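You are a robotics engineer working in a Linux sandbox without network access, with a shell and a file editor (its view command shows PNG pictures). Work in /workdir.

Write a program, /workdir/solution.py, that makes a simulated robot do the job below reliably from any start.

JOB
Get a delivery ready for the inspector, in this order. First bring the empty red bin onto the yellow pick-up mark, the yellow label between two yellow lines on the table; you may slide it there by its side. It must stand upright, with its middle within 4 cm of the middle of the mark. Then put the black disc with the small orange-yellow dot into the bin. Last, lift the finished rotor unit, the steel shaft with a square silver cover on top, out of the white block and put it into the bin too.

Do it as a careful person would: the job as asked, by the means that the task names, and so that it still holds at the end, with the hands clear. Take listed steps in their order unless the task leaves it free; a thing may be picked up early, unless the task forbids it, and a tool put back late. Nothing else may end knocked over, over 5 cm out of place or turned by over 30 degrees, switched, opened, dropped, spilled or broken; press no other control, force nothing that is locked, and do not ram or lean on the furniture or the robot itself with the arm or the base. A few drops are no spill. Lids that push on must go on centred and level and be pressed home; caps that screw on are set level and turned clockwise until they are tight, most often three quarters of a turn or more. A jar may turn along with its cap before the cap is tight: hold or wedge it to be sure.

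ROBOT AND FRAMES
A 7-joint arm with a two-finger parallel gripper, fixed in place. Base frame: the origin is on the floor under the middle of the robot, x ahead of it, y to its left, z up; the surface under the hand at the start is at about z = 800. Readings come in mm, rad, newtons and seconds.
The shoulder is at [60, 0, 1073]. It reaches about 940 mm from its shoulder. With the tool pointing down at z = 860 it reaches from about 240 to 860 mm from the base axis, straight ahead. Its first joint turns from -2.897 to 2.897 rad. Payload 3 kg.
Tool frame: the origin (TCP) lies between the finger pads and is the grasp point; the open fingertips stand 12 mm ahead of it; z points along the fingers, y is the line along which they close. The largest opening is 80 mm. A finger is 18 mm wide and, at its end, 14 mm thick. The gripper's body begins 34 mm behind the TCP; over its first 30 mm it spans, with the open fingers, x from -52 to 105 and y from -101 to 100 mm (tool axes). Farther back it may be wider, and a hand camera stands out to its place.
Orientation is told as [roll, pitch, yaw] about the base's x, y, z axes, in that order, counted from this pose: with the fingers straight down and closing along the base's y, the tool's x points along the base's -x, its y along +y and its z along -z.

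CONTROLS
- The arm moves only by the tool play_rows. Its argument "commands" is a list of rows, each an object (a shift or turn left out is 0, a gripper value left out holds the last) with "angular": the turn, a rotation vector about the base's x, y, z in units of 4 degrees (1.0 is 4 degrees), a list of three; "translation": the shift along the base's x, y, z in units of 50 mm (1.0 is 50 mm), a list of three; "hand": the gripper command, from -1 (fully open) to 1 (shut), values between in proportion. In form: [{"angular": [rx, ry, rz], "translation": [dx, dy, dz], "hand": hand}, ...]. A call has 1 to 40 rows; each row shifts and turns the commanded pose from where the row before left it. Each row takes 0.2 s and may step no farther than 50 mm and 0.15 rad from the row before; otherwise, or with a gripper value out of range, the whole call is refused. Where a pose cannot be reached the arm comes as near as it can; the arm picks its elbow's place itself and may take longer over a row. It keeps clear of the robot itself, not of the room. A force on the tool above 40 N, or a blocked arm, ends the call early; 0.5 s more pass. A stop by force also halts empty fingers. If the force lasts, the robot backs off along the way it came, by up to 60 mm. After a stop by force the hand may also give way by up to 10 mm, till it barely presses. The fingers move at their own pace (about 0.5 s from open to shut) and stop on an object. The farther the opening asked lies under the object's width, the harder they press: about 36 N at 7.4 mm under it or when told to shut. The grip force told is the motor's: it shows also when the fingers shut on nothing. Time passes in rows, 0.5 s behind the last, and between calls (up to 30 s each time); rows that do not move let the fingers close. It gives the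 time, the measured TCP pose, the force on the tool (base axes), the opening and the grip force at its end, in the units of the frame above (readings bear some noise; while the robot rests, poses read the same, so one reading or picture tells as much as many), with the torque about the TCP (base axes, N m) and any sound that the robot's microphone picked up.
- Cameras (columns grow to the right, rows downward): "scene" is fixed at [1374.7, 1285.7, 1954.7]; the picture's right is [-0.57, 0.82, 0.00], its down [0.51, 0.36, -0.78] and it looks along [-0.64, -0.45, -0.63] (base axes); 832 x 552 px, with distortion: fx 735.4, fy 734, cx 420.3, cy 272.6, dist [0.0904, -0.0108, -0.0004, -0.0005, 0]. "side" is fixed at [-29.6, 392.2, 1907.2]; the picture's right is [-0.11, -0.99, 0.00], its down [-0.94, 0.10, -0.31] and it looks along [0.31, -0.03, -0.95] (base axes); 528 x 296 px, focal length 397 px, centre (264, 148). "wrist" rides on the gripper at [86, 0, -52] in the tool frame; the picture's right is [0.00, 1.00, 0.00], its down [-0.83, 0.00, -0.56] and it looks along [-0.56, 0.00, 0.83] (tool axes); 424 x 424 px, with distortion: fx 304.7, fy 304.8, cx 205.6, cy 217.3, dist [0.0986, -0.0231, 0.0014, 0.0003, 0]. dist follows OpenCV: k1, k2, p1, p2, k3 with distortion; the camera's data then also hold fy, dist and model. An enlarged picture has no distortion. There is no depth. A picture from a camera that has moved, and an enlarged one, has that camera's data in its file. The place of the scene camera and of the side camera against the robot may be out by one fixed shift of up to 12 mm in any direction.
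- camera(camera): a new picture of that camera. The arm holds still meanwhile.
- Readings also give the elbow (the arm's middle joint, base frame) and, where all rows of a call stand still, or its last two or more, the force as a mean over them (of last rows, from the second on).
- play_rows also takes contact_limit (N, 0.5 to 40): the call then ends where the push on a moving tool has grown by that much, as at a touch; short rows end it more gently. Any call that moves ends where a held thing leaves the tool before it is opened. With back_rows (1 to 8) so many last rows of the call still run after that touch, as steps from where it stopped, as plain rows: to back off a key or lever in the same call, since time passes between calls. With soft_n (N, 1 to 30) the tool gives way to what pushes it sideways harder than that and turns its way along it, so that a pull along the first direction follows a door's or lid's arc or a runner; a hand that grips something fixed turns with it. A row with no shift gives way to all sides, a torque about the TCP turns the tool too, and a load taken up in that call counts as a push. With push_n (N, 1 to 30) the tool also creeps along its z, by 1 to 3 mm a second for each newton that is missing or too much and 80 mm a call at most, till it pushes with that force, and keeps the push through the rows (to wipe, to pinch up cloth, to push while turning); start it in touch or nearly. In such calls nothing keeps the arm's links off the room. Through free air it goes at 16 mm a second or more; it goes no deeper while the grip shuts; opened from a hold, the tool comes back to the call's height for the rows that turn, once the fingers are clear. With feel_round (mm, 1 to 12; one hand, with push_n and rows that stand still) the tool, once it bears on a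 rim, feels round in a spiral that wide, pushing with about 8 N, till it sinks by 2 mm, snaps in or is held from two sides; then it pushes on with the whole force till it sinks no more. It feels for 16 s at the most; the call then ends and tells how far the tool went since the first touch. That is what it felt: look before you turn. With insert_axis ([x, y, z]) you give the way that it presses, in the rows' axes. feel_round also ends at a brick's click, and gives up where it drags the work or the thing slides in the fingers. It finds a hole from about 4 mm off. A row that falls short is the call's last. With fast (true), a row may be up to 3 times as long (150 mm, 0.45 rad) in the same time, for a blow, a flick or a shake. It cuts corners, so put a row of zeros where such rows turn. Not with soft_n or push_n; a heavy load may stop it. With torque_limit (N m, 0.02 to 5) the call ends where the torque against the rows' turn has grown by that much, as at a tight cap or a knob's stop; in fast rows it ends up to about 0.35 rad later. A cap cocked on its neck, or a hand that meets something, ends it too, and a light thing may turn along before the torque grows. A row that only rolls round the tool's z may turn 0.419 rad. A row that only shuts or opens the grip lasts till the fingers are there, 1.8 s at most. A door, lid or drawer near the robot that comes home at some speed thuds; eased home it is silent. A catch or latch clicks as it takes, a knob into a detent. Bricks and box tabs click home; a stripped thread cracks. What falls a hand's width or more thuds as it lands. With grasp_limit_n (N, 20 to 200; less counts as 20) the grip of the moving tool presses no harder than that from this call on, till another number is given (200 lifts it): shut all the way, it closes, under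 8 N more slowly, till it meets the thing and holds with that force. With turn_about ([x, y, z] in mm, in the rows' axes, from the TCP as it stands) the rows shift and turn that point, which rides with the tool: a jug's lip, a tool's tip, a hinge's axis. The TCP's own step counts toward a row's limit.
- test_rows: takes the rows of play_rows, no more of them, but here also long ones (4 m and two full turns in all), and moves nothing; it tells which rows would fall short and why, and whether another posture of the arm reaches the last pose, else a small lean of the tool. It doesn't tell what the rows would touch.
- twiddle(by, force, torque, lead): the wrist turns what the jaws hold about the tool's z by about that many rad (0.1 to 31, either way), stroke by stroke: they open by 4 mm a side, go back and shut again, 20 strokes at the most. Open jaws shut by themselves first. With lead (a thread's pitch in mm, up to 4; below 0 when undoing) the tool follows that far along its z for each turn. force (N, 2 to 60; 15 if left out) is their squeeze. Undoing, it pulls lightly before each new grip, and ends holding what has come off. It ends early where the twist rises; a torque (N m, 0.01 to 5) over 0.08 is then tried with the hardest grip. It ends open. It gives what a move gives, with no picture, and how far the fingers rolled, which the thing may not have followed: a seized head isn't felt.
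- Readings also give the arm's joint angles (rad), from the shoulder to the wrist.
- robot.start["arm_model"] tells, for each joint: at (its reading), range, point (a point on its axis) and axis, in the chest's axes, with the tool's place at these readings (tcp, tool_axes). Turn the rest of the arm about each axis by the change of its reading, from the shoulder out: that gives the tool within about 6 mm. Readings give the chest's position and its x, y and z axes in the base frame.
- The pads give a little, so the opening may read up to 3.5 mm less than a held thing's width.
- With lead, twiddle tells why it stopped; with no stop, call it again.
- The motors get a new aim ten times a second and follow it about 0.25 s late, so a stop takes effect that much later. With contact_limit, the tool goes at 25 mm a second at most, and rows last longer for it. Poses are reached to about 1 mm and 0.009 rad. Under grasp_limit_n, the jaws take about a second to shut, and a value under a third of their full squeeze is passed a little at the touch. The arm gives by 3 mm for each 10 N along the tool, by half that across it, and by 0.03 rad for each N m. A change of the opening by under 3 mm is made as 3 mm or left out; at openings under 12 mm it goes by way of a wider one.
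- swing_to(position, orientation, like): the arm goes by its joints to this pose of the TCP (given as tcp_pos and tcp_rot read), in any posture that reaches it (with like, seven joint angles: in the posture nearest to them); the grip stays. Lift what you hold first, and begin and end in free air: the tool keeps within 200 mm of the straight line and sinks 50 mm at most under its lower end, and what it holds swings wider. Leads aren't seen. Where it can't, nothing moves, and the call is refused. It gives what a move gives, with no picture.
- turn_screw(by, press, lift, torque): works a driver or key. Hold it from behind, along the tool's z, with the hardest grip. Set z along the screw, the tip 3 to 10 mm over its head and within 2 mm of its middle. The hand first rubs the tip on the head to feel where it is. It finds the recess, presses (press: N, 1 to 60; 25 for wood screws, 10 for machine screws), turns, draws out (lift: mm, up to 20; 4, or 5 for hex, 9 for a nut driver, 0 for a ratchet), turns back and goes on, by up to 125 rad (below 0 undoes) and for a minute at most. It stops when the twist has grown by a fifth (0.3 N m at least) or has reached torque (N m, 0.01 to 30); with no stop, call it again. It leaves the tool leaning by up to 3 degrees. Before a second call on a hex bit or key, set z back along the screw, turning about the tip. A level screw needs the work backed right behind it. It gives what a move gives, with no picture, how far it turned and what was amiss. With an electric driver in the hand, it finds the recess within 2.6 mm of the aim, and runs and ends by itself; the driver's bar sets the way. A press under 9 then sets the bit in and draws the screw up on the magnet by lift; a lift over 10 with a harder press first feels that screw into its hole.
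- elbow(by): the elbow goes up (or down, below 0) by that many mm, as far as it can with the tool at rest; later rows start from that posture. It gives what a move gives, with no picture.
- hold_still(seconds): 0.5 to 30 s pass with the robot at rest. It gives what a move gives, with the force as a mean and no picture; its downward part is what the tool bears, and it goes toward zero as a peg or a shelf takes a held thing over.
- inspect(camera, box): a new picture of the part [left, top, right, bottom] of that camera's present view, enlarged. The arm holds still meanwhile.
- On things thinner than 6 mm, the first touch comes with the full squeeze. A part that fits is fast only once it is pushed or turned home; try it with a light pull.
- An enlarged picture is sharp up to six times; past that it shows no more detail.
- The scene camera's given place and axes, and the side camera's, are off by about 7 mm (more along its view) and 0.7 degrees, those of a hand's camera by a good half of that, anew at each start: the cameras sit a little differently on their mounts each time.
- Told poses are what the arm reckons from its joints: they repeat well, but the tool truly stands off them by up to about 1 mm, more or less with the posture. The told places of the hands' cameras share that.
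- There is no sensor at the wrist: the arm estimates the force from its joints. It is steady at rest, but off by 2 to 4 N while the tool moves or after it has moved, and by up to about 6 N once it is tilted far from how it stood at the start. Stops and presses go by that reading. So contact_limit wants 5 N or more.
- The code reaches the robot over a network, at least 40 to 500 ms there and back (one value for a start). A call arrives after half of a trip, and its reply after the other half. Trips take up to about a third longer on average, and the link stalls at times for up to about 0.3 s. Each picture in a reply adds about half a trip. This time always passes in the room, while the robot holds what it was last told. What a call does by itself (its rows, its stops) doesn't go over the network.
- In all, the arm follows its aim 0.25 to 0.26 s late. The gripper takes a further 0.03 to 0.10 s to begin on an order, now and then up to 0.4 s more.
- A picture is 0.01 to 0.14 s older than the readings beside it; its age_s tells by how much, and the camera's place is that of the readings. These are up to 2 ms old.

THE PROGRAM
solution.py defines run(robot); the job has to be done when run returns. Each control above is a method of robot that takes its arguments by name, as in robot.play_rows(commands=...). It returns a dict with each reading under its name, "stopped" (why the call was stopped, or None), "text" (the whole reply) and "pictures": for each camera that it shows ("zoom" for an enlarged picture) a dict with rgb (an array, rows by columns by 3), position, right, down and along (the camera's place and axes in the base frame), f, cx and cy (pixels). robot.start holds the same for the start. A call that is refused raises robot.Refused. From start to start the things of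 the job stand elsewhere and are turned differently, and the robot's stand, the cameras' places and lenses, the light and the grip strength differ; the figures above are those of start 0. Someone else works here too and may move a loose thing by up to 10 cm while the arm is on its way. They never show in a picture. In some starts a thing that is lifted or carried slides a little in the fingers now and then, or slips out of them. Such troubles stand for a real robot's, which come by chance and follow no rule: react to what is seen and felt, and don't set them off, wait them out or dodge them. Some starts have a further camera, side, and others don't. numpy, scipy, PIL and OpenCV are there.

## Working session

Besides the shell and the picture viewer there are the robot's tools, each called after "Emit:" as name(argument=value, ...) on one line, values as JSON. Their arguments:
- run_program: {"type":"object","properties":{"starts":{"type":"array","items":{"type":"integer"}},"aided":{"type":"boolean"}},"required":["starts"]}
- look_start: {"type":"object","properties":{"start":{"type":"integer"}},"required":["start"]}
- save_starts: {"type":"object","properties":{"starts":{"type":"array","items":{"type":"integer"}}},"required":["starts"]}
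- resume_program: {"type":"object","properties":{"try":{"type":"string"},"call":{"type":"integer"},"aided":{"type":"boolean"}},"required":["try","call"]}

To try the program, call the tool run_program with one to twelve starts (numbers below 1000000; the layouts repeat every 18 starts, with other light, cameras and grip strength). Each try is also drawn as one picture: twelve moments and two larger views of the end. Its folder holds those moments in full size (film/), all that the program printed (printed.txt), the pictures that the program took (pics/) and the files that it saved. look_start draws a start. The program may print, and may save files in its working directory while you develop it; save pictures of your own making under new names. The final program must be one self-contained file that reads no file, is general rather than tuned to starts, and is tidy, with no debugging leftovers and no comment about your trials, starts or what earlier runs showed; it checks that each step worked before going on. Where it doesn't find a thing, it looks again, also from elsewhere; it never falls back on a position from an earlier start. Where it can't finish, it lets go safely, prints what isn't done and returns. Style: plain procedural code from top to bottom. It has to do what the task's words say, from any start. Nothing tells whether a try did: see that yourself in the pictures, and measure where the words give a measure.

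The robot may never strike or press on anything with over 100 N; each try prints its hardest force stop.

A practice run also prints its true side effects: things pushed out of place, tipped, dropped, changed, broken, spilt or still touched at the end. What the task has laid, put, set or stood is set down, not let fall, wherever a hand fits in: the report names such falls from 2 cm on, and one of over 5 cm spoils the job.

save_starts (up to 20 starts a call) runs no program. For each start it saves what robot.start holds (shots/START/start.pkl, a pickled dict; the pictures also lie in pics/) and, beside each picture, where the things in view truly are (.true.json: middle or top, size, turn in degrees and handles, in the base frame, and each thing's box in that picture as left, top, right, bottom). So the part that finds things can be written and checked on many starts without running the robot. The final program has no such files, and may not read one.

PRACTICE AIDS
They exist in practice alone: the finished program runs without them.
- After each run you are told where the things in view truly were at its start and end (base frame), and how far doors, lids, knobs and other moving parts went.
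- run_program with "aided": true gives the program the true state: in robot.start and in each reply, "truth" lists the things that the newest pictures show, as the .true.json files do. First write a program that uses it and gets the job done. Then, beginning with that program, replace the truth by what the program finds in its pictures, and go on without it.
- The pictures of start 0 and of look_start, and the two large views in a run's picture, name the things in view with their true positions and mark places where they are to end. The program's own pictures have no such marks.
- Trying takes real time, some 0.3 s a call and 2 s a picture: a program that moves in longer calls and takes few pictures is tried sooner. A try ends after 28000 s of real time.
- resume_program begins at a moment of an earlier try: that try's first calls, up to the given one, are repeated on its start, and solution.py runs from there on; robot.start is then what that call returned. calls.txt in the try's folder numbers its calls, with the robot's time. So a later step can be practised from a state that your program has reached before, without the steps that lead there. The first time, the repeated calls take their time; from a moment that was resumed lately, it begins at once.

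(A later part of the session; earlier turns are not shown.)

```bash
cd /workdir && ls && cat lib.py && cat body_unitD.py
```

```text
body.py
body_collect.py
body_unit1.py
body_unitD.py
lib.py
lst.py
mont.py
pics
runs
shots
solution.py
start0
v
import numpy as np, cv2
from scipy.spatial.transform import Rotation as Rot
from PIL import Image
R0=np.diag([-1.,1.,-1.])
def pose(r): return np.array(r['tcp_pos'],float), Rot.from_euler('xyz',r['tcp_rot']).as_matrix()@R0
def Rz(a): return Rot.from_euler('z',a).as_matrix()
def Ry(a): return Rot.from_euler('y',a).as_matrix()
def Rx(a): return Rot.from_euler('x',a).as_matrix()
def rows_to(p0,Ra,p1,Rb,hand=None,step=40,astep=0.13):
    rv=Rot.from_matrix(Rb@Ra.T).as_rotvec(); d=np.array(p1)-p0
    n=max(1,int(np.ceil(max(np.linalg.norm(d)/step,np.linalg.norm(rv)/astep))))
    row={'translation':(d/n/50).tolist(),'angular':(rv/n/np.radians(4)).tolist()}
    if hand is not None: row['hand']=hand
    return [dict(row) for _ in range(n)]
S={}
def go(robot,p,R,hand=None,step=40,**kw):
    p0,Ra=pose(S['r'])
    rows=rows_to(p0,Ra,p,R,hand,step)
    for i in range(0,len(rows),40):
        r=robot.play_rows(commands=rows[i:i+40],**kw); S['r']=r
        if r['stopped']: break
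    q,Q=pose(r)
    print('go',np.round(p,1),'->',q,'aerr',np.degrees(np.linalg.norm(Rot.from_matrix(Q@R.T).as_rotvec())).round(2),'F',r['wrist_force'],'gap',r['finger_gap'],r['stopped'],'pics',list(r.get('pictures',{})))
    return r
def proj(c,P):
    P=np.atleast_2d(P)-c['position']
    x=P@c['right']; y=P@c['down']; z=P@c['along']
    x=x/z; y=y/z
    if 'dist' in c:
        k1,k2,p1,p2,k3=c['dist']; r2=x*x+y*y; s=1+k1*r2+k2*r2*r2+k3*r2**3
        x,y=x*s+2*p1*x*y+p2*(r2+2*x*x), y*s+p1*(r2+2*y*y)+2*p2*x*y
    return np.stack([c['f']*x+c['cx'],c.get('fy',c['f'])*y+c['cy']],-1)
def truth(r): return {t['name']:t for t in (r['truth']['things'] if isinstance(r['truth'],dict) else r['truth'])}
def ray(c,uv):
    uv=np.atleast_2d(np.array(uv,float))
    x=(uv[:,0]-c['cx'])/c['f']; y=(uv[:,1]-c['cy'])/c.get('fy',c['f'])
    if 'dist' in c:
        n=cv2.undistortPoints(np.stack([x,y],-1)[:,None],np.eye(3),np.array(c['dist'],float))[:,0]; x,y=n[:,0],n[:,1]
    return x[:,None]*np.array(c['right'])+y[:,None]*np.array(c['down'])+np.array(c['along'])
def on_plane(c,uv,P,n):
    d=ray(c,uv); t=((np.array(P)-c['position'])@n)/(d@n); return c['position']+d*t[:,None]
SH=np.array([60.,0.])
def az(p): return np.arctan2(p[1]-SH[1],p[0]-SH[0])
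def wrap(a,lo=-np.pi): return (a-lo)%(2*np.pi)+lo
def split(R):
    """R = Tilt @ Rz(yaw) @ R0, Tilt about a level axis."""
    z=R[:,2]; ax=np.cross([0,0,-1.],z); s=np.linalg.norm(ax)
    rv=ax/s*np.arctan2(s,-z[2]) if s>1e-9 else np.zeros(3)
    M=Rot.from_rotvec(-rv).as_matrix()@R@R0
    return np.arctan2(M[1,0],M[0,0]),rv
def ori(yaw,lean=(0,0,0)): return Rot.from_rotvec(lean).as_matrix()@Rz(yaw)@R0
def lean(direction,angle): return np.array([np.sin(direction),-np.cos(direction),0])*angle
RELLO=0.79-np.pi
def path_rows(p0,Ra,p1,Rb,step=40,astep=0.13):
    y0,t0=split(Ra); y1,t1=split(Rb)
    y0=az(p0)+wrap(y0-az(p0),RELLO); y1=az(p1)+wrap(y1-az(p1),RELLO)
    n=max(1,int(np.ceil(max(np.linalg.norm(p1-p0)/step,(abs(y1-y0)+np.linalg.norm(t1-t0))/astep))))
    return [(p0+(p1-p0)*s,ori(y0+(y1-y0)*s,t0+(t1-t0)*s)) for s in np.arange(1,n+1)/n]
def play(robot,poses,hand=None,**kw):
    p,R=pose(S['r']); rows=[]
    for q,Q in poses:
        row={'translation':((q-p)/50).tolist(),'angular':(Rot.from_matrix(Q@R.T).as_rotvec()/np.radians(4)).tolist()}
        if hand is not None: row['hand']=hand
        rows.append(row); p,R=q,Q
    for i in range(0,len(rows),40):
        r=robot.play_rows(commands=rows[i:i+40],**kw); S['r']=r
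        if r['stopped']: break
    q,Q=pose(r)
    if S.get('v',1) or r['stopped']: print(r['clock'],'go',np.round(p).astype(int),'err',(q-p).round(1),'F',r['wrist_force'],'T',r['ft_torque'],'gap',r['finger_gap'],(r['stopped'] or '')[:60],'REACH' if 'out of reach' in r['text'] else '')
    return r
def go(robot,p,R,hand=None,step=40,astep=0.13,**kw):
    p0,Ra=pose(S['r'])
    return play(robot,path_rows(p0,Ra,np.array(p,float),R,step,astep),hand,**kw)
def grip(robot,hand,**kw):
    r=robot.play_rows(commands=[{'hand':hand}],**kw); S['r']=r
    print('t',r['clock'],'grip',hand,r['tcp_pos'],'F',r['wrist_force'],'gap',r['finger_gap'],r['finger_force'],r['stopped'])
    return r
def gap(w): return 1-w/40
def unit(a): return np.array([np.cos(a),np.sin(a),0.])
def zoom(robot,cam,c,P,h):
    x,y=proj(c,P)[0]; H,W=c['rgb'].shape[:2]
    return robot.inspect(camera=cam,box=[int(max(0,x-h)),int(max(0,y-h)),int(min(W,x+h)),int(min(H,y+h))])
def show(r,names=('red bin','test disc','pressed rotor unit','back cover of the pressed unit')):
    T=truth(r)
    for n in names:
        if n in T: print('    TRUE',n[:12],*[v for k,v in T[n].items() if k in('centre','yaw','tilt','foot_top_z','now')])
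Z=np.array([0,0,1.])
def loadcam(f):
    import json
    c={k:(np.array(v) if isinstance(v,list) else v) for k,v in json.load(open(f+'.json')).items()}
    c['rgb']=np.array(Image.open(f+'.png').convert('RGB')); return c
CAM=np.array([86,0,-52.]); CT=np.arcsin(0.5617)
def view_pose(cam,yaw,off,out_lean=0):
    """camera at cam; its axis stands off the nadir by off toward the fingers"""
    R=Rot.from_rotvec(lean(az(cam),out_lean)).as_matrix()@ori(yaw,lean(yaw,off-CT))
    return np.array(cam)-R@CAM,R
def polar(a,r,z): return np.array([60+r*np.cos(a),r*np.sin(a),z])
def run(robot):
    S['r']=robot.start; S['v']=0
    T=truth(robot.start)
    c=robot.start['pictures']['scene']
    b=np.array(T['red bin']['centre']); by=np.radians(T['red bin']['yaw'])+np.pi/2
    m=np.array(T['yellow pick-up mark']['top']); out=np.radians(T['yellow pick-up mark']['yaw'])+np.pi/2
    by=out+wrap(2*(by-out))/2
    g=b-unit(by)*116; g[2]=880
    R=ori(by+np.pi/2)
    go(robot,[g[0],g[1],1050],R,hand=gap(40))
    go(robot,g+Z*40,R); go(robot,g,R,contact_limit=10)
    grip(robot,1); 
    go(robot,g+Z*30,R,step=10)
    h=m-unit(out)*(116+10); h[2]=910
    R=ori(out+np.pi/2)
    go(robot,h,R,step=25)
    h[2]=880
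    go(robot,h,R,contact_limit=10)
    grip(robot,gap(40))
    go(robot,h+Z*200,R)
    r=zoom(robot,'scene',c,m,100)
    b=np.array(truth(r)['red bin']['centre'])
    u=np.array(truth(r)['pressed rotor unit']['centre'])
    S['v']=1
    N=['pressed rotor unit','back cover of the pressed unit','red bin']
    e=unit(out); left=unit(out+np.pi/2)
    Rh=ori(out,lean(out+np.pi/2,np.pi/2))
    g=u-left*33; g[2]=947
    J=lambda: print('   q',S['r']['joint angles'],S['r']['elbow'])
    go(robot,g-left*70+Z*120,ori(out),hand=gap(50)); J()
    go(robot,g-left*60+Z*60,Rh); J()
    go(robot,g-left*50,Rh); J()
    robot.camera(camera='wrist')
    go(robot,g,Rh,contact_limit=8); J()
    zoom(robot,'scene',c,u+Z*60,100)
    grip(robot,1)
    go(robot,g+Z*85,Rh,step=8); J()
    S['r']=r=robot.hold_still(seconds=1); print(r['wrist_force'],r['ft_torque'])
    show(zoom(robot,'scene',c,u+Z*100,100),N[:2])
    robot.camera(camera='wrist')
    p=g-left*90+Z*60
    go(robot,p,ori(out),astep=0.08); J()
    show(zoom(robot,'scene',c,p,100),N[:2])
    S['r']=r=robot.hold_still(seconds=1); print(r['wrist_force'],r['ft_torque'])
    p=b-e*60; p[2]=1000; R=ori(out+np.pi/2)
    go(robot,p,R,step=20,astep=0.08); J()
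    show(robot.camera(camera='wrist'),N)
    p[2]=900; go(robot,p,R,step=15)
    p[2]=868; go(robot,p,R,contact_limit=6)
    show(zoom(robot,'scene',c,m+Z*100,100),N)
    grip(robot,gap(45))
    p[2]=980; go(robot,p,R,step=8)
    show(robot.camera(camera='wrist'),N)
```

```bash
cd /workdir && cat body_collect.py && cat mont.py lst.py && ls runs runs/011_start1 shots/0 shots/0/pics && python lst.py
```

```text
import json
def run(robot):
    S['r']=robot.start; S['v']=0
    T=truth(robot.start); log=[]
    def shot(tag):
        r=robot.camera(camera='wrist'); T.update(truth(r))
        c=r['pictures']['wrist']
        np.savez_compressed(f'{tag}.npz',meta=json.dumps(dict(truth=T,tcp=S['r']['tcp_pos'],rot=S['r']['tcp_rot'],q=S['r']['joint angles'],reach='out of reach' in S['r']['text'])),**{k:v for k,v in c.items()})
    b=np.array(T['red bin']['centre']); a=az(b)
    p,R=pose(S['r'])
    go(robot,*view_pose(polar(a,380,1300),a,np.radians(30)),hand=-1); shot('A')
    go(robot,*view_pose(polar(a+0.55,560,1320),a+0.55+np.pi/2,0,0.1)); shot('B')
    go(robot,*view_pose(polar(a,590,1320),a+np.pi,0)); shot('C')
    out=np.radians(T['yellow pick-up mark']['yaw'])+np.pi/2
    d=np.array(T['test disc']['centre'])
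    go(robot,[d[0],d[1],1040],ori(out+np.pi/2)); shot('D')
    u=np.array(T['pressed rotor unit']['centre'])
    p=u-unit(out+np.pi/2)*50; p[2]=1090
    go(robot,p,ori(out)); shot('U')
import sys
from PIL import Image
out=sys.argv[1]; cols=int(sys.argv[2]); sc=float(sys.argv[3]); ims=[Image.open(f).convert('RGB') for f in sys.argv[4:]]
ims=[i.resize((int(i.width*sc),int(i.height*sc)),Image.LANCZOS) for i in ims]
w=max(i.width for i in ims); h=max(i.height for i in ims)
W=Image.new('RGB',(w*cols,h*((len(ims)+cols-1)//cols)))
for k,i in enumerate(ims): W.paste(i,((k%cols)*w,(k//cols)*h))
W.save(out)
import pickle,json,sys,os
import numpy as np
for s in sorted(int(x) for x in os.listdir('shots')):
    d=pickle.load(open(f'shots/{s}/start.pkl','rb'))
    P=d['pictures']
    T={}
    for c in P:
        for x in json.load(open(f'shots/{s}/pics/000_{c}.true.json'))['things']: T[x['name']]=x
    print(s,'tcp',d['tcp_pos'],d['tcp_rot'],'chest',d['chest position'],list(P), P['scene']['position'], P['scene']['rgb'].shape, P['wrist']['rgb'].shape, P['wrist']['f'])
    m=T['yellow pick-up mark']; o=np.array(m['top'][:2]); a=np.radians(m['yaw']); R=np.array([[np.cos(a),np.sin(a)],[-np.sin(a),np.cos(a)]])
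    print('    mark',m['top'],m['yaw'],'robot in mark frame',(R@(-o)).round())
    out=''
    for n in ['red bin','test disc','pressed rotor unit','bench scale','arbor press ram']:
        if n in T:
            x=T[n]; out+=f" | {n.split()[-1]} {(R@(np.array(x['centre'][:2])-o)).round()} {x['centre'][2]} y{x.get('yaw',m['yaw'])-m['yaw']} r{np.hypot(*x['centre'][:2]):.0f}"
    print('    ',out, [n for n in T if n not in ['red bin','test disc','pressed rotor unit','bench scale','arbor press ram','yellow pick-up mark','arbor press lever','back cover of the pressed unit','bench scale tare button']])
runs:
002_start17
003_start17
004_start0
005_start0
005_start9
006_start0
007_start0
008_start0
009_start0
010_start13
011_start1
011_start10
011_start12
011_start16
011_start17
011_start2
011_start5
011_start6

runs/011_start1:
A.npz
B.npz
C.npz
D.npz
U.npz
calls.txt
film
film.png
pics
printed.txt
solution.py

shots/0:
pics
start.pkl

shots/0/pics:
000_scene.json
000_scene.png
000_scene.true.json
000_side.json
000_side.png
000_side.true.json
000_wrist.json
000_wrist.png
000_wrist.true.json
0 tcp [367.4, 381.1, 1133.2] [0.0, 0.002, -0.002] chest [0.1, -0.0, 1073.1] ['scene', 'wrist', 'side'] [1374.7 1285.7 1954.7] (552, 832, 3) (424, 424, 3) 304.7
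    mark [546.0, 603.0, 800.0] -45.0 robot in mark frame [  40. -812.]
      | bin [-174. -136.] 850.0 y3.0 r710 | disc [ -11. -462.] 806.0 y174.0 r354 | unit [-331. -286.] 886.0 y0.0 r644 | scale [ 184. -352.] 809.0 y0.0 r482 | ram [ 240. -103.] 1123.0 y0.0 r737 []
1 tcp [393.3, 124.7, 1111.6] [0.0, 0.0, 0.0] chest [0.1, 0.0, 1073.0] ['scene', 'wrist', 'side'] [1650.7  356.5 1730.4] (552, 832, 3) (424, 424, 3) 304.7
    mark [812.0, -10.0, 800.0] -90.0 robot in mark frame [ -10. -812.]
      | bin [-150. -136.] 850.0 y84.0 r690 | disc [-563. -390.] 806.0 y236.0 r696 | unit [-434. -285.] 886.0 y0.0 r676 | scale [  81. -352.] 809.0 y0.0 r469 ['white unit stand']
2 tcp [25.9, 510.0, 1163.8] [0.0, 0.0, 0.001] chest [-0.2, 0.1, 1073.2] ['scene', 'wrist', 'side'] [ 872.2  310.8 1716.9] (552, 832, 3) (424, 424, 3) 304.7
    mark [616.0, 603.0, 800.0] -45.0 robot in mark frame [  -9. -862.]
      | bin [-183. -255.] 850.0 y-75.0 r631 | disc [-424. -412.] 806.0 y181.0 r612 | unit [-384. -285.] 886.0 y0.0 r688 ['white unit stand', 'press power switch']
3 tcp [423.8, 258.0, 1122.8] [0.0, 0.0, 0.0] chest [0.0, -0.0, 1072.9] ['scene', 'wrist', 'side'] [ 742.3 -583.6 1666.4] (552, 832, 3) (424, 424, 3) 304.7
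    mark [581.0, 567.0, 800.0] -45.0 robot in mark frame [ -10. -812.]
      | bin [  13. -392.] 850.0 y223.0 r421 | disc [-255. -450.] 806.0 y-128.0 r437 | unit [-245. -285.] 886.0 y0.0 r577 | scale [ 270. -352.] 809.0 y0.0 r538 | ram [ 240. -101.] 1123.0 y0.0 r753 []
4 tcp [390.7, 287.9, 1127.9] [0.0, 0.002, -0.002] chest [0.2, -0.1, 1073.1] ['scene', 'wrist', 'side'] [1614.   323.8 1754.2] (552, 832, 3) (424, 424, 3) 304.7
    mark [812.0, 40.0, 800.0] -90.0 robot in mark frame [  40. -812.]
      | bin [-206. -416.] 850.0 y75.0 r466 | disc [-540. -416.] 806.0 y103.0 r702 | unit [-432. -285.] 886.0 y0.0 r707 ['white unit stand', 'red emergency stop', 'press power switch']
5 tcp [394.9, 139.6, 1133.6] [0.0, 0.0, -0.002] chest [0.2, -0.1, 1073.2] ['scene', 'wrist', 'side'] [ -80.2  903.7 1575.6] (552, 832, 3) (424, 424, 3) 304.7
    mark [617.0, 602.0, 800.0] -45.0 robot in mark frame [ -11. -862.]
      | bin [  34. -235.] 850.0 y56.0 r629 | disc [-226. -383.] 806.0 y179.0 r525 | unit [-209. -285.] 886.0 y0.0 r610 | scale [ 307. -352.] 809.0 y0.0 r601 | ram [ 239. -102.] 1123.0 y0.0 r800 ['gauge measure button', 'gauge probe']
6 tcp [220.4, 431.1, 1202.0] [0.0, 0.0, 0.001] chest [0.1, -0.1, 1073.0] ['scene', 'wrist', 'side'] [ 703.4  -93.  1533.4] (552, 832, 3) (424, 424, 3) 304.7
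    mark [581.0, 638.0, 800.0] -45.0 robot in mark frame [  40. -862.]
      | bin [ -22. -136.] 850.0 y-100.0 r728 | disc [-337. -405.] 806.0 y-62.0 r593 | unit [-230. -285.] 886.0 y0.0 r637 ['white unit stand']
7 tcp [202.5, 521.1, 1150.5] [0.0, 0.0, 0.0] chest [-0.1, 0.0, 1073.1] ['scene', 'wrist', 'side'] [ 975.9  176.3 1988.3] (552, 832, 3) (424, 424, 3) 304.7
    mark [581.0, 638.0, 800.0] -45.0 robot in mark frame [  40. -862.]
      | bin [ -79. -345.] 850.0 y17.0 r531 | disc [-253. -260.] 806.0 y38.0 r669 | unit [-372. -286.] 886.0 y0.0 r709 ['white unit stand', 'red emergency stop', 'press power switch']
8 tcp [-37.5, 483.8, 1114.4] [0.0, 0.0, 0.0] chest [0.2, -0.0, 1073.1] ['scene', 'wrist', 'side'] [ 872.5  694.6 1608.9] (552, 832, 3) (424, 424, 3) 304.7
    mark [510.0, 567.0, 800.0] -45.0 robot in mark frame [  40. -762.]
      | bin [ -90. -214.] 850.0 y168.0 r563 | disc [-291. -394.] 806.0 y-80.0 r495 | unit [-345. -284.] 886.0 y0.0 r613 ['white unit stand', 'press power switch', 'red emergency stop', 'counter reset button', 'press button']
9 tcp [207.0, 403.2, 1122.8] [0.0, 0.0, 0.002] chest [0.0, -0.1, 1072.8] ['scene', 'wrist', 'side'] [ 689.9 -263.6 1461.7] (552, 832, 3) (424, 424, 3) 304.7
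    mark [616.0, 603.0, 800.0] -45.0 robot in mark frame [  -9. -862.]
      | bin [ -38. -308.] 850.0 y-91.0 r554 | disc [ -74. -457.] 806.0 y191.0 r410 | unit [-274. -313.] 886.0 y0.0 r610 ['white unit stand']
10 tcp [104.6, 455.9, 1121.4] [0.0, 0.0, 0.0] chest [0.1, 0.0, 1073.0] ['scene', 'wrist', 'side'] [ 587.  1348.7 1947.2] (552, 832, 3) (424, 424, 3) 304.7
    mark [581.0, 638.0, 800.0] -45.0 robot in mark frame [  40. -862.]
      | bin [-100. -337.] 850.0 y17.0 r544 | disc [-261. -271.] 806.0 y-15.0 r663 | unit [-371. -285.] 886.0 y0.0 r709 ['white unit stand']
11 tcp [-35.7, 412.0, 1144.8] [0.002, 0.0, 0.0] chest [0.0, -0.0, 1073.1] ['scene', 'wrist', 'side'] [ 742.6  450.3 1782.4] (552, 832, 3) (424, 424, 3) 304.7
    mark [546.0, 673.0, 800.0] -45.0 robot in mark frame [  90. -862.]
      | bin [-233. -101.] 850.0 y-78.0 r826 | disc [-129. -431.] 806.0 y-26.0 r483 | unit [-415. -285.] 886.0 y0.0 r767 []
12 tcp [341.8, 357.7, 1182.7] [-0.002, 0.0, 0.004] chest [-0.1, -0.1, 1072.9] ['scene', 'wrist', 'side'] [ 746.2  -76.5 1612.3] (552, 832, 3) (424, 424, 3) 304.7
    mark [581.0, 567.0, 800.0] -45.0 robot in mark frame [ -10. -812.]
      | bin [-76. -86.] 850.0 y96.0 r729 | disc [-385. -455.] 806.0 y-4.0 r518 | unit [-356. -285.] 886.0 y0.0 r630 | scale [ 159. -351.] 809.0 y0.0 r490 | ram [ 240. -101.] 1123.0 y0.0 r753 []
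13 tcp [386.8, -15.1, 1191.5] [0.0, 0.0, 0.0] chest [-0.1, -0.0, 1072.8] ['scene', 'wrist', 'side'] [  50.1  678.2 1743.4] (552, 832, 3) (424, 424, 3) 304.7
    mark [812.0, 40.0, 800.0] -90.0 robot in mark frame [  40. -812.]
      | bin [-132.  -18.] 850.0 y92.0 r812 | disc [-500. -433.] 806.0 y-19.0 r660 | unit [-402. -285.] 886.0 y0.0 r688 | scale [ 113. -352.] 809.0 y0.0 r466 | ram [ 240. -102.] 1123.0 y0.0 r738 []
14 tcp [346.0, -162.4, 1131.4] [0.0, 0.0, 0.0] chest [0.2, 0.2, 1073.1] ['scene', 'wrist', 'side'] [ 140.2  773.8 1537.9] (552, 832, 3) (424, 424, 3) 304.7
    mark [762.0, 90.0, 800.0] -90.0 robot in mark frame [  90. -762.]
      | bin [   3. -152.] 850.0 y60.0 r616 | disc [-318. -423.] 806.0 y49.0 r530 | unit [-241. -285.] 886.0 y0.0 r581 | scale [ 274. -352.] 809.0 y0.0 r449 | ram [ 240. -102.] 1123.0 y0.0 r677 ['gauge probe', 'gauge measure button']
15 tcp [465.5, 144.5, 1135.3] [0.0, 0.0, 0.0] chest [-0.1, -0.2, 1073.0] ['scene', 'wrist', 'side'] [ 620.1 -545.  1769.9] (552, 832, 3) (424, 424, 3) 304.7
    mark [511.0, 638.0, 800.0] -45.0 robot in mark frame [  90. -812.]
      | bin [ 114. -334.] 850.0 y-12.0 r479 | disc [-187. -467.] 806.0 y80.0 r443 | unit [-197. -286.] 886.0 y0.0 r600 | scale [ 319. -353.] 809.0 y0.0 r514 | ram [ 240. -103.] 1123.0 y0.0 r726 ['gauge probe', 'gauge measure button', 'gauge air valve', 'balancer start button', 'balancer lid', 'balancer power switch', 'balancer spindle']
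16 tcp [-104.7, 473.8, 1136.1] [0.002, 0.0, 0.0] chest [-0.1, -0.1, 1072.8] ['scene', 'wrist', 'side'] [ 936.8  365.4 1626. ] (552, 832, 3) (424, 424, 3) 304.7
    mark [581.0, 638.0, 800.0] -45.0 robot in mark frame [  40. -862.]
      | bin [-43. -77.] 850.0 y170.0 r789 | disc [-217. -370.] 806.0 y-18.0 r555 | unit [-342. -285.] 886.0 y0.0 r692 ['white unit stand']
17 tcp [342.1, 427.5, 1120.3] [0.0, 0.0, 0.0] chest [0.1, 0.1, 1073.0] ['scene', 'wrist', 'side'] [ 853.5 1041.4 1416.1] (552, 832, 3) (424, 424, 3) 304.7
    mark [511.0, 638.0, 800.0] -45.0 robot in mark frame [  90. -812.]
      | bin [  54. -120.] 850.0 y183.0 r694 | disc [-159. -234.] 806.0 y71.0 r630 | unit [-275. -230.] 886.0 y0.0 r687 | scale [ 240. -296.] 809.0 y0.0 r538 | ram [ 240. -103.] 1123.0 y0.0 r726 ['white unit stand']
```

```bash
cd /workdir && cat > ds.py <<'EOF'
import numpy as np, json, glob
from PIL import Image
RUNS={13:'runs/010_start13',**{s:f'runs/011_start{s}' for s in (1,2,5,6,10,12,16,17)}}
def load(s,tag):
    d=np.load(f'{RUNS[s]}/{tag}.npz',allow_pickle=True)
    c={k:(d[k] if d[k].ndim else d[k].item()) for k in d.files if k!='meta'}
    return c,json.loads(str(d['meta']))
def sheet(ims,cols,out='v/a.png',sc=1):
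    h=max(i.shape[0] for i in ims); w=max(i.shape[1] for i in ims)
    W=np.zeros((h*((len(ims)+cols-1)//cols),w*cols,3),np.uint8)
    for k,i in enumerate(ims): W[(k//cols)*h:(k//cols)*h+i.shape[0],(k%cols)*w:(k%cols)*w+i.shape[1]]=i
    im=Image.fromarray(W)
    if sc!=1: im=im.resize((int(im.width*sc),int(im.height*sc)),Image.LANCZOS)
    im.save(out)
EOF
python -c "
from ds import *
sheet([load(s,t)[0]['rgb'] for s in (1,2,5,6) for t in 'ABCDU'],5,'v/a.png',0.9)
sheet([load(s,t)[0]['rgb'] for s in (10,12,16,17) for t in 'ABCDU'],5,'v/b.png',0.9)
c,m=load(1,'A'); print({k:v for k,v in c.items() if k!='rgb'}); print(m)
"
```

```text
{'position': array([ 431. ,   85.3, 1299.6]), 'right': array([-0.2189,  0.9758, -0.0041]), 'down': array([0.8437, 0.1913, 0.5017]), 'along': array([ 0.4903,  0.1063, -0.8651]), 'f': 304.7, 'cx': 205.6, 'cy': 217.3, 'fy': 304.8, 'dist': array([ 0.0986, -0.0231,  0.0014,  0.0003,  0.    ]), 'model': 'radial', 'age_s': 0.041}
{'truth': {'red bin': {'name': 'red bin', 'centre': [676.0, 140.0, 850.0], 'size': [150.0, 235.0, 100.0], 'yaw': -6.0, 'tilt': 0, 'foot_top_z': [800.0, 900.0]}, 'yellow pick-up mark': {'name': 'yellow pick-up mark', 'top': [812.0, -10.0, 800.0], 'size': [196.0, 170.0], 'yaw': -90.0}, 'test disc': {'name': 'test disc', 'centre': [422.0, 553.0, 806.0], 'size': [59.0, 59.0, 12.0], 'yaw': 146.0, 'tilt': 0, 'foot_top_z': [800.0, 811.0]}, 'pressed rotor unit': {'name': 'pressed rotor unit', 'centre': [527.0, 424.0, 886.0], 'size': [59.0, 59.0, 160.0], 'yaw': -90.0, 'tilt': 0, 'foot_top_z': [806.0, 966.0]}, 'back cover of the pressed unit': {'name': 'back cover of the pressed unit', 'centre': [527.0, 424.0, 949.0], 'moves': 'turns', 'axis': [0.0, 0.0, 1.0], 'pivot': [527.0, 424.0, 958.0], 'now': 0.0, 'shut_open': [0.0, 360.0]},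 'bench scale': {'name': 'bench scale', 'centre': [460.0, -91.0, 809.0], 'size': [170.0, 220.0, 18.0], 'yaw': -90.0, 'tilt': 0, 'foot_top_z': [800.0, 818.0]}, 'bench scale tare button': {'name': 'bench scale tare button', 'centre': [374.0, -146.0, 819.0], 'handles': [[374.0, -146.0, 821.0]], 'moves': 'slides', 'axis': [0.0, 0.0, -1.0], 'now': -0.0, 'shut_open': [0.0, 2.0]}, 'white unit stand': {'name': 'white unit stand', 'centre': [527.0, 424.0, 834.0], 'size': [110.0, 110.0, 68.0], 'yaw': -90.0, 'tilt': 0, 'foot_top_z': [800.0, 868.0]}, 'arbor press ram': {'name': 'arbor press ram', 'centre': [710.0, -250.0, 1123.0], 'moves': 'slides', 'axis': [0.0, 0.0, -1.0], 'now': 0.0, 'shut_open': [0.0, 39.0]}, 'arbor press lever': {'name': 'arbor press lever', 'centre': [716.0, -295.0, 1228.0], 'handles': [[694.0, -295.0, 1312.0]], 'moves': 'turns', 'axis': [0.0, -1.0, 0.0], 'pivot': [748.0, -295.0, 1106.0], 'now': -0.0, 'shut_open': [0.0, 90.0]}}, 'tcp': [511.1, 102.5, 1241.7], 'rot': [-0.003, 0.071, 0.222], 'q': [0.319, -0.255, -0.08, 1.895, -0.021, 1.573, 0.021], 'reach': False}
```

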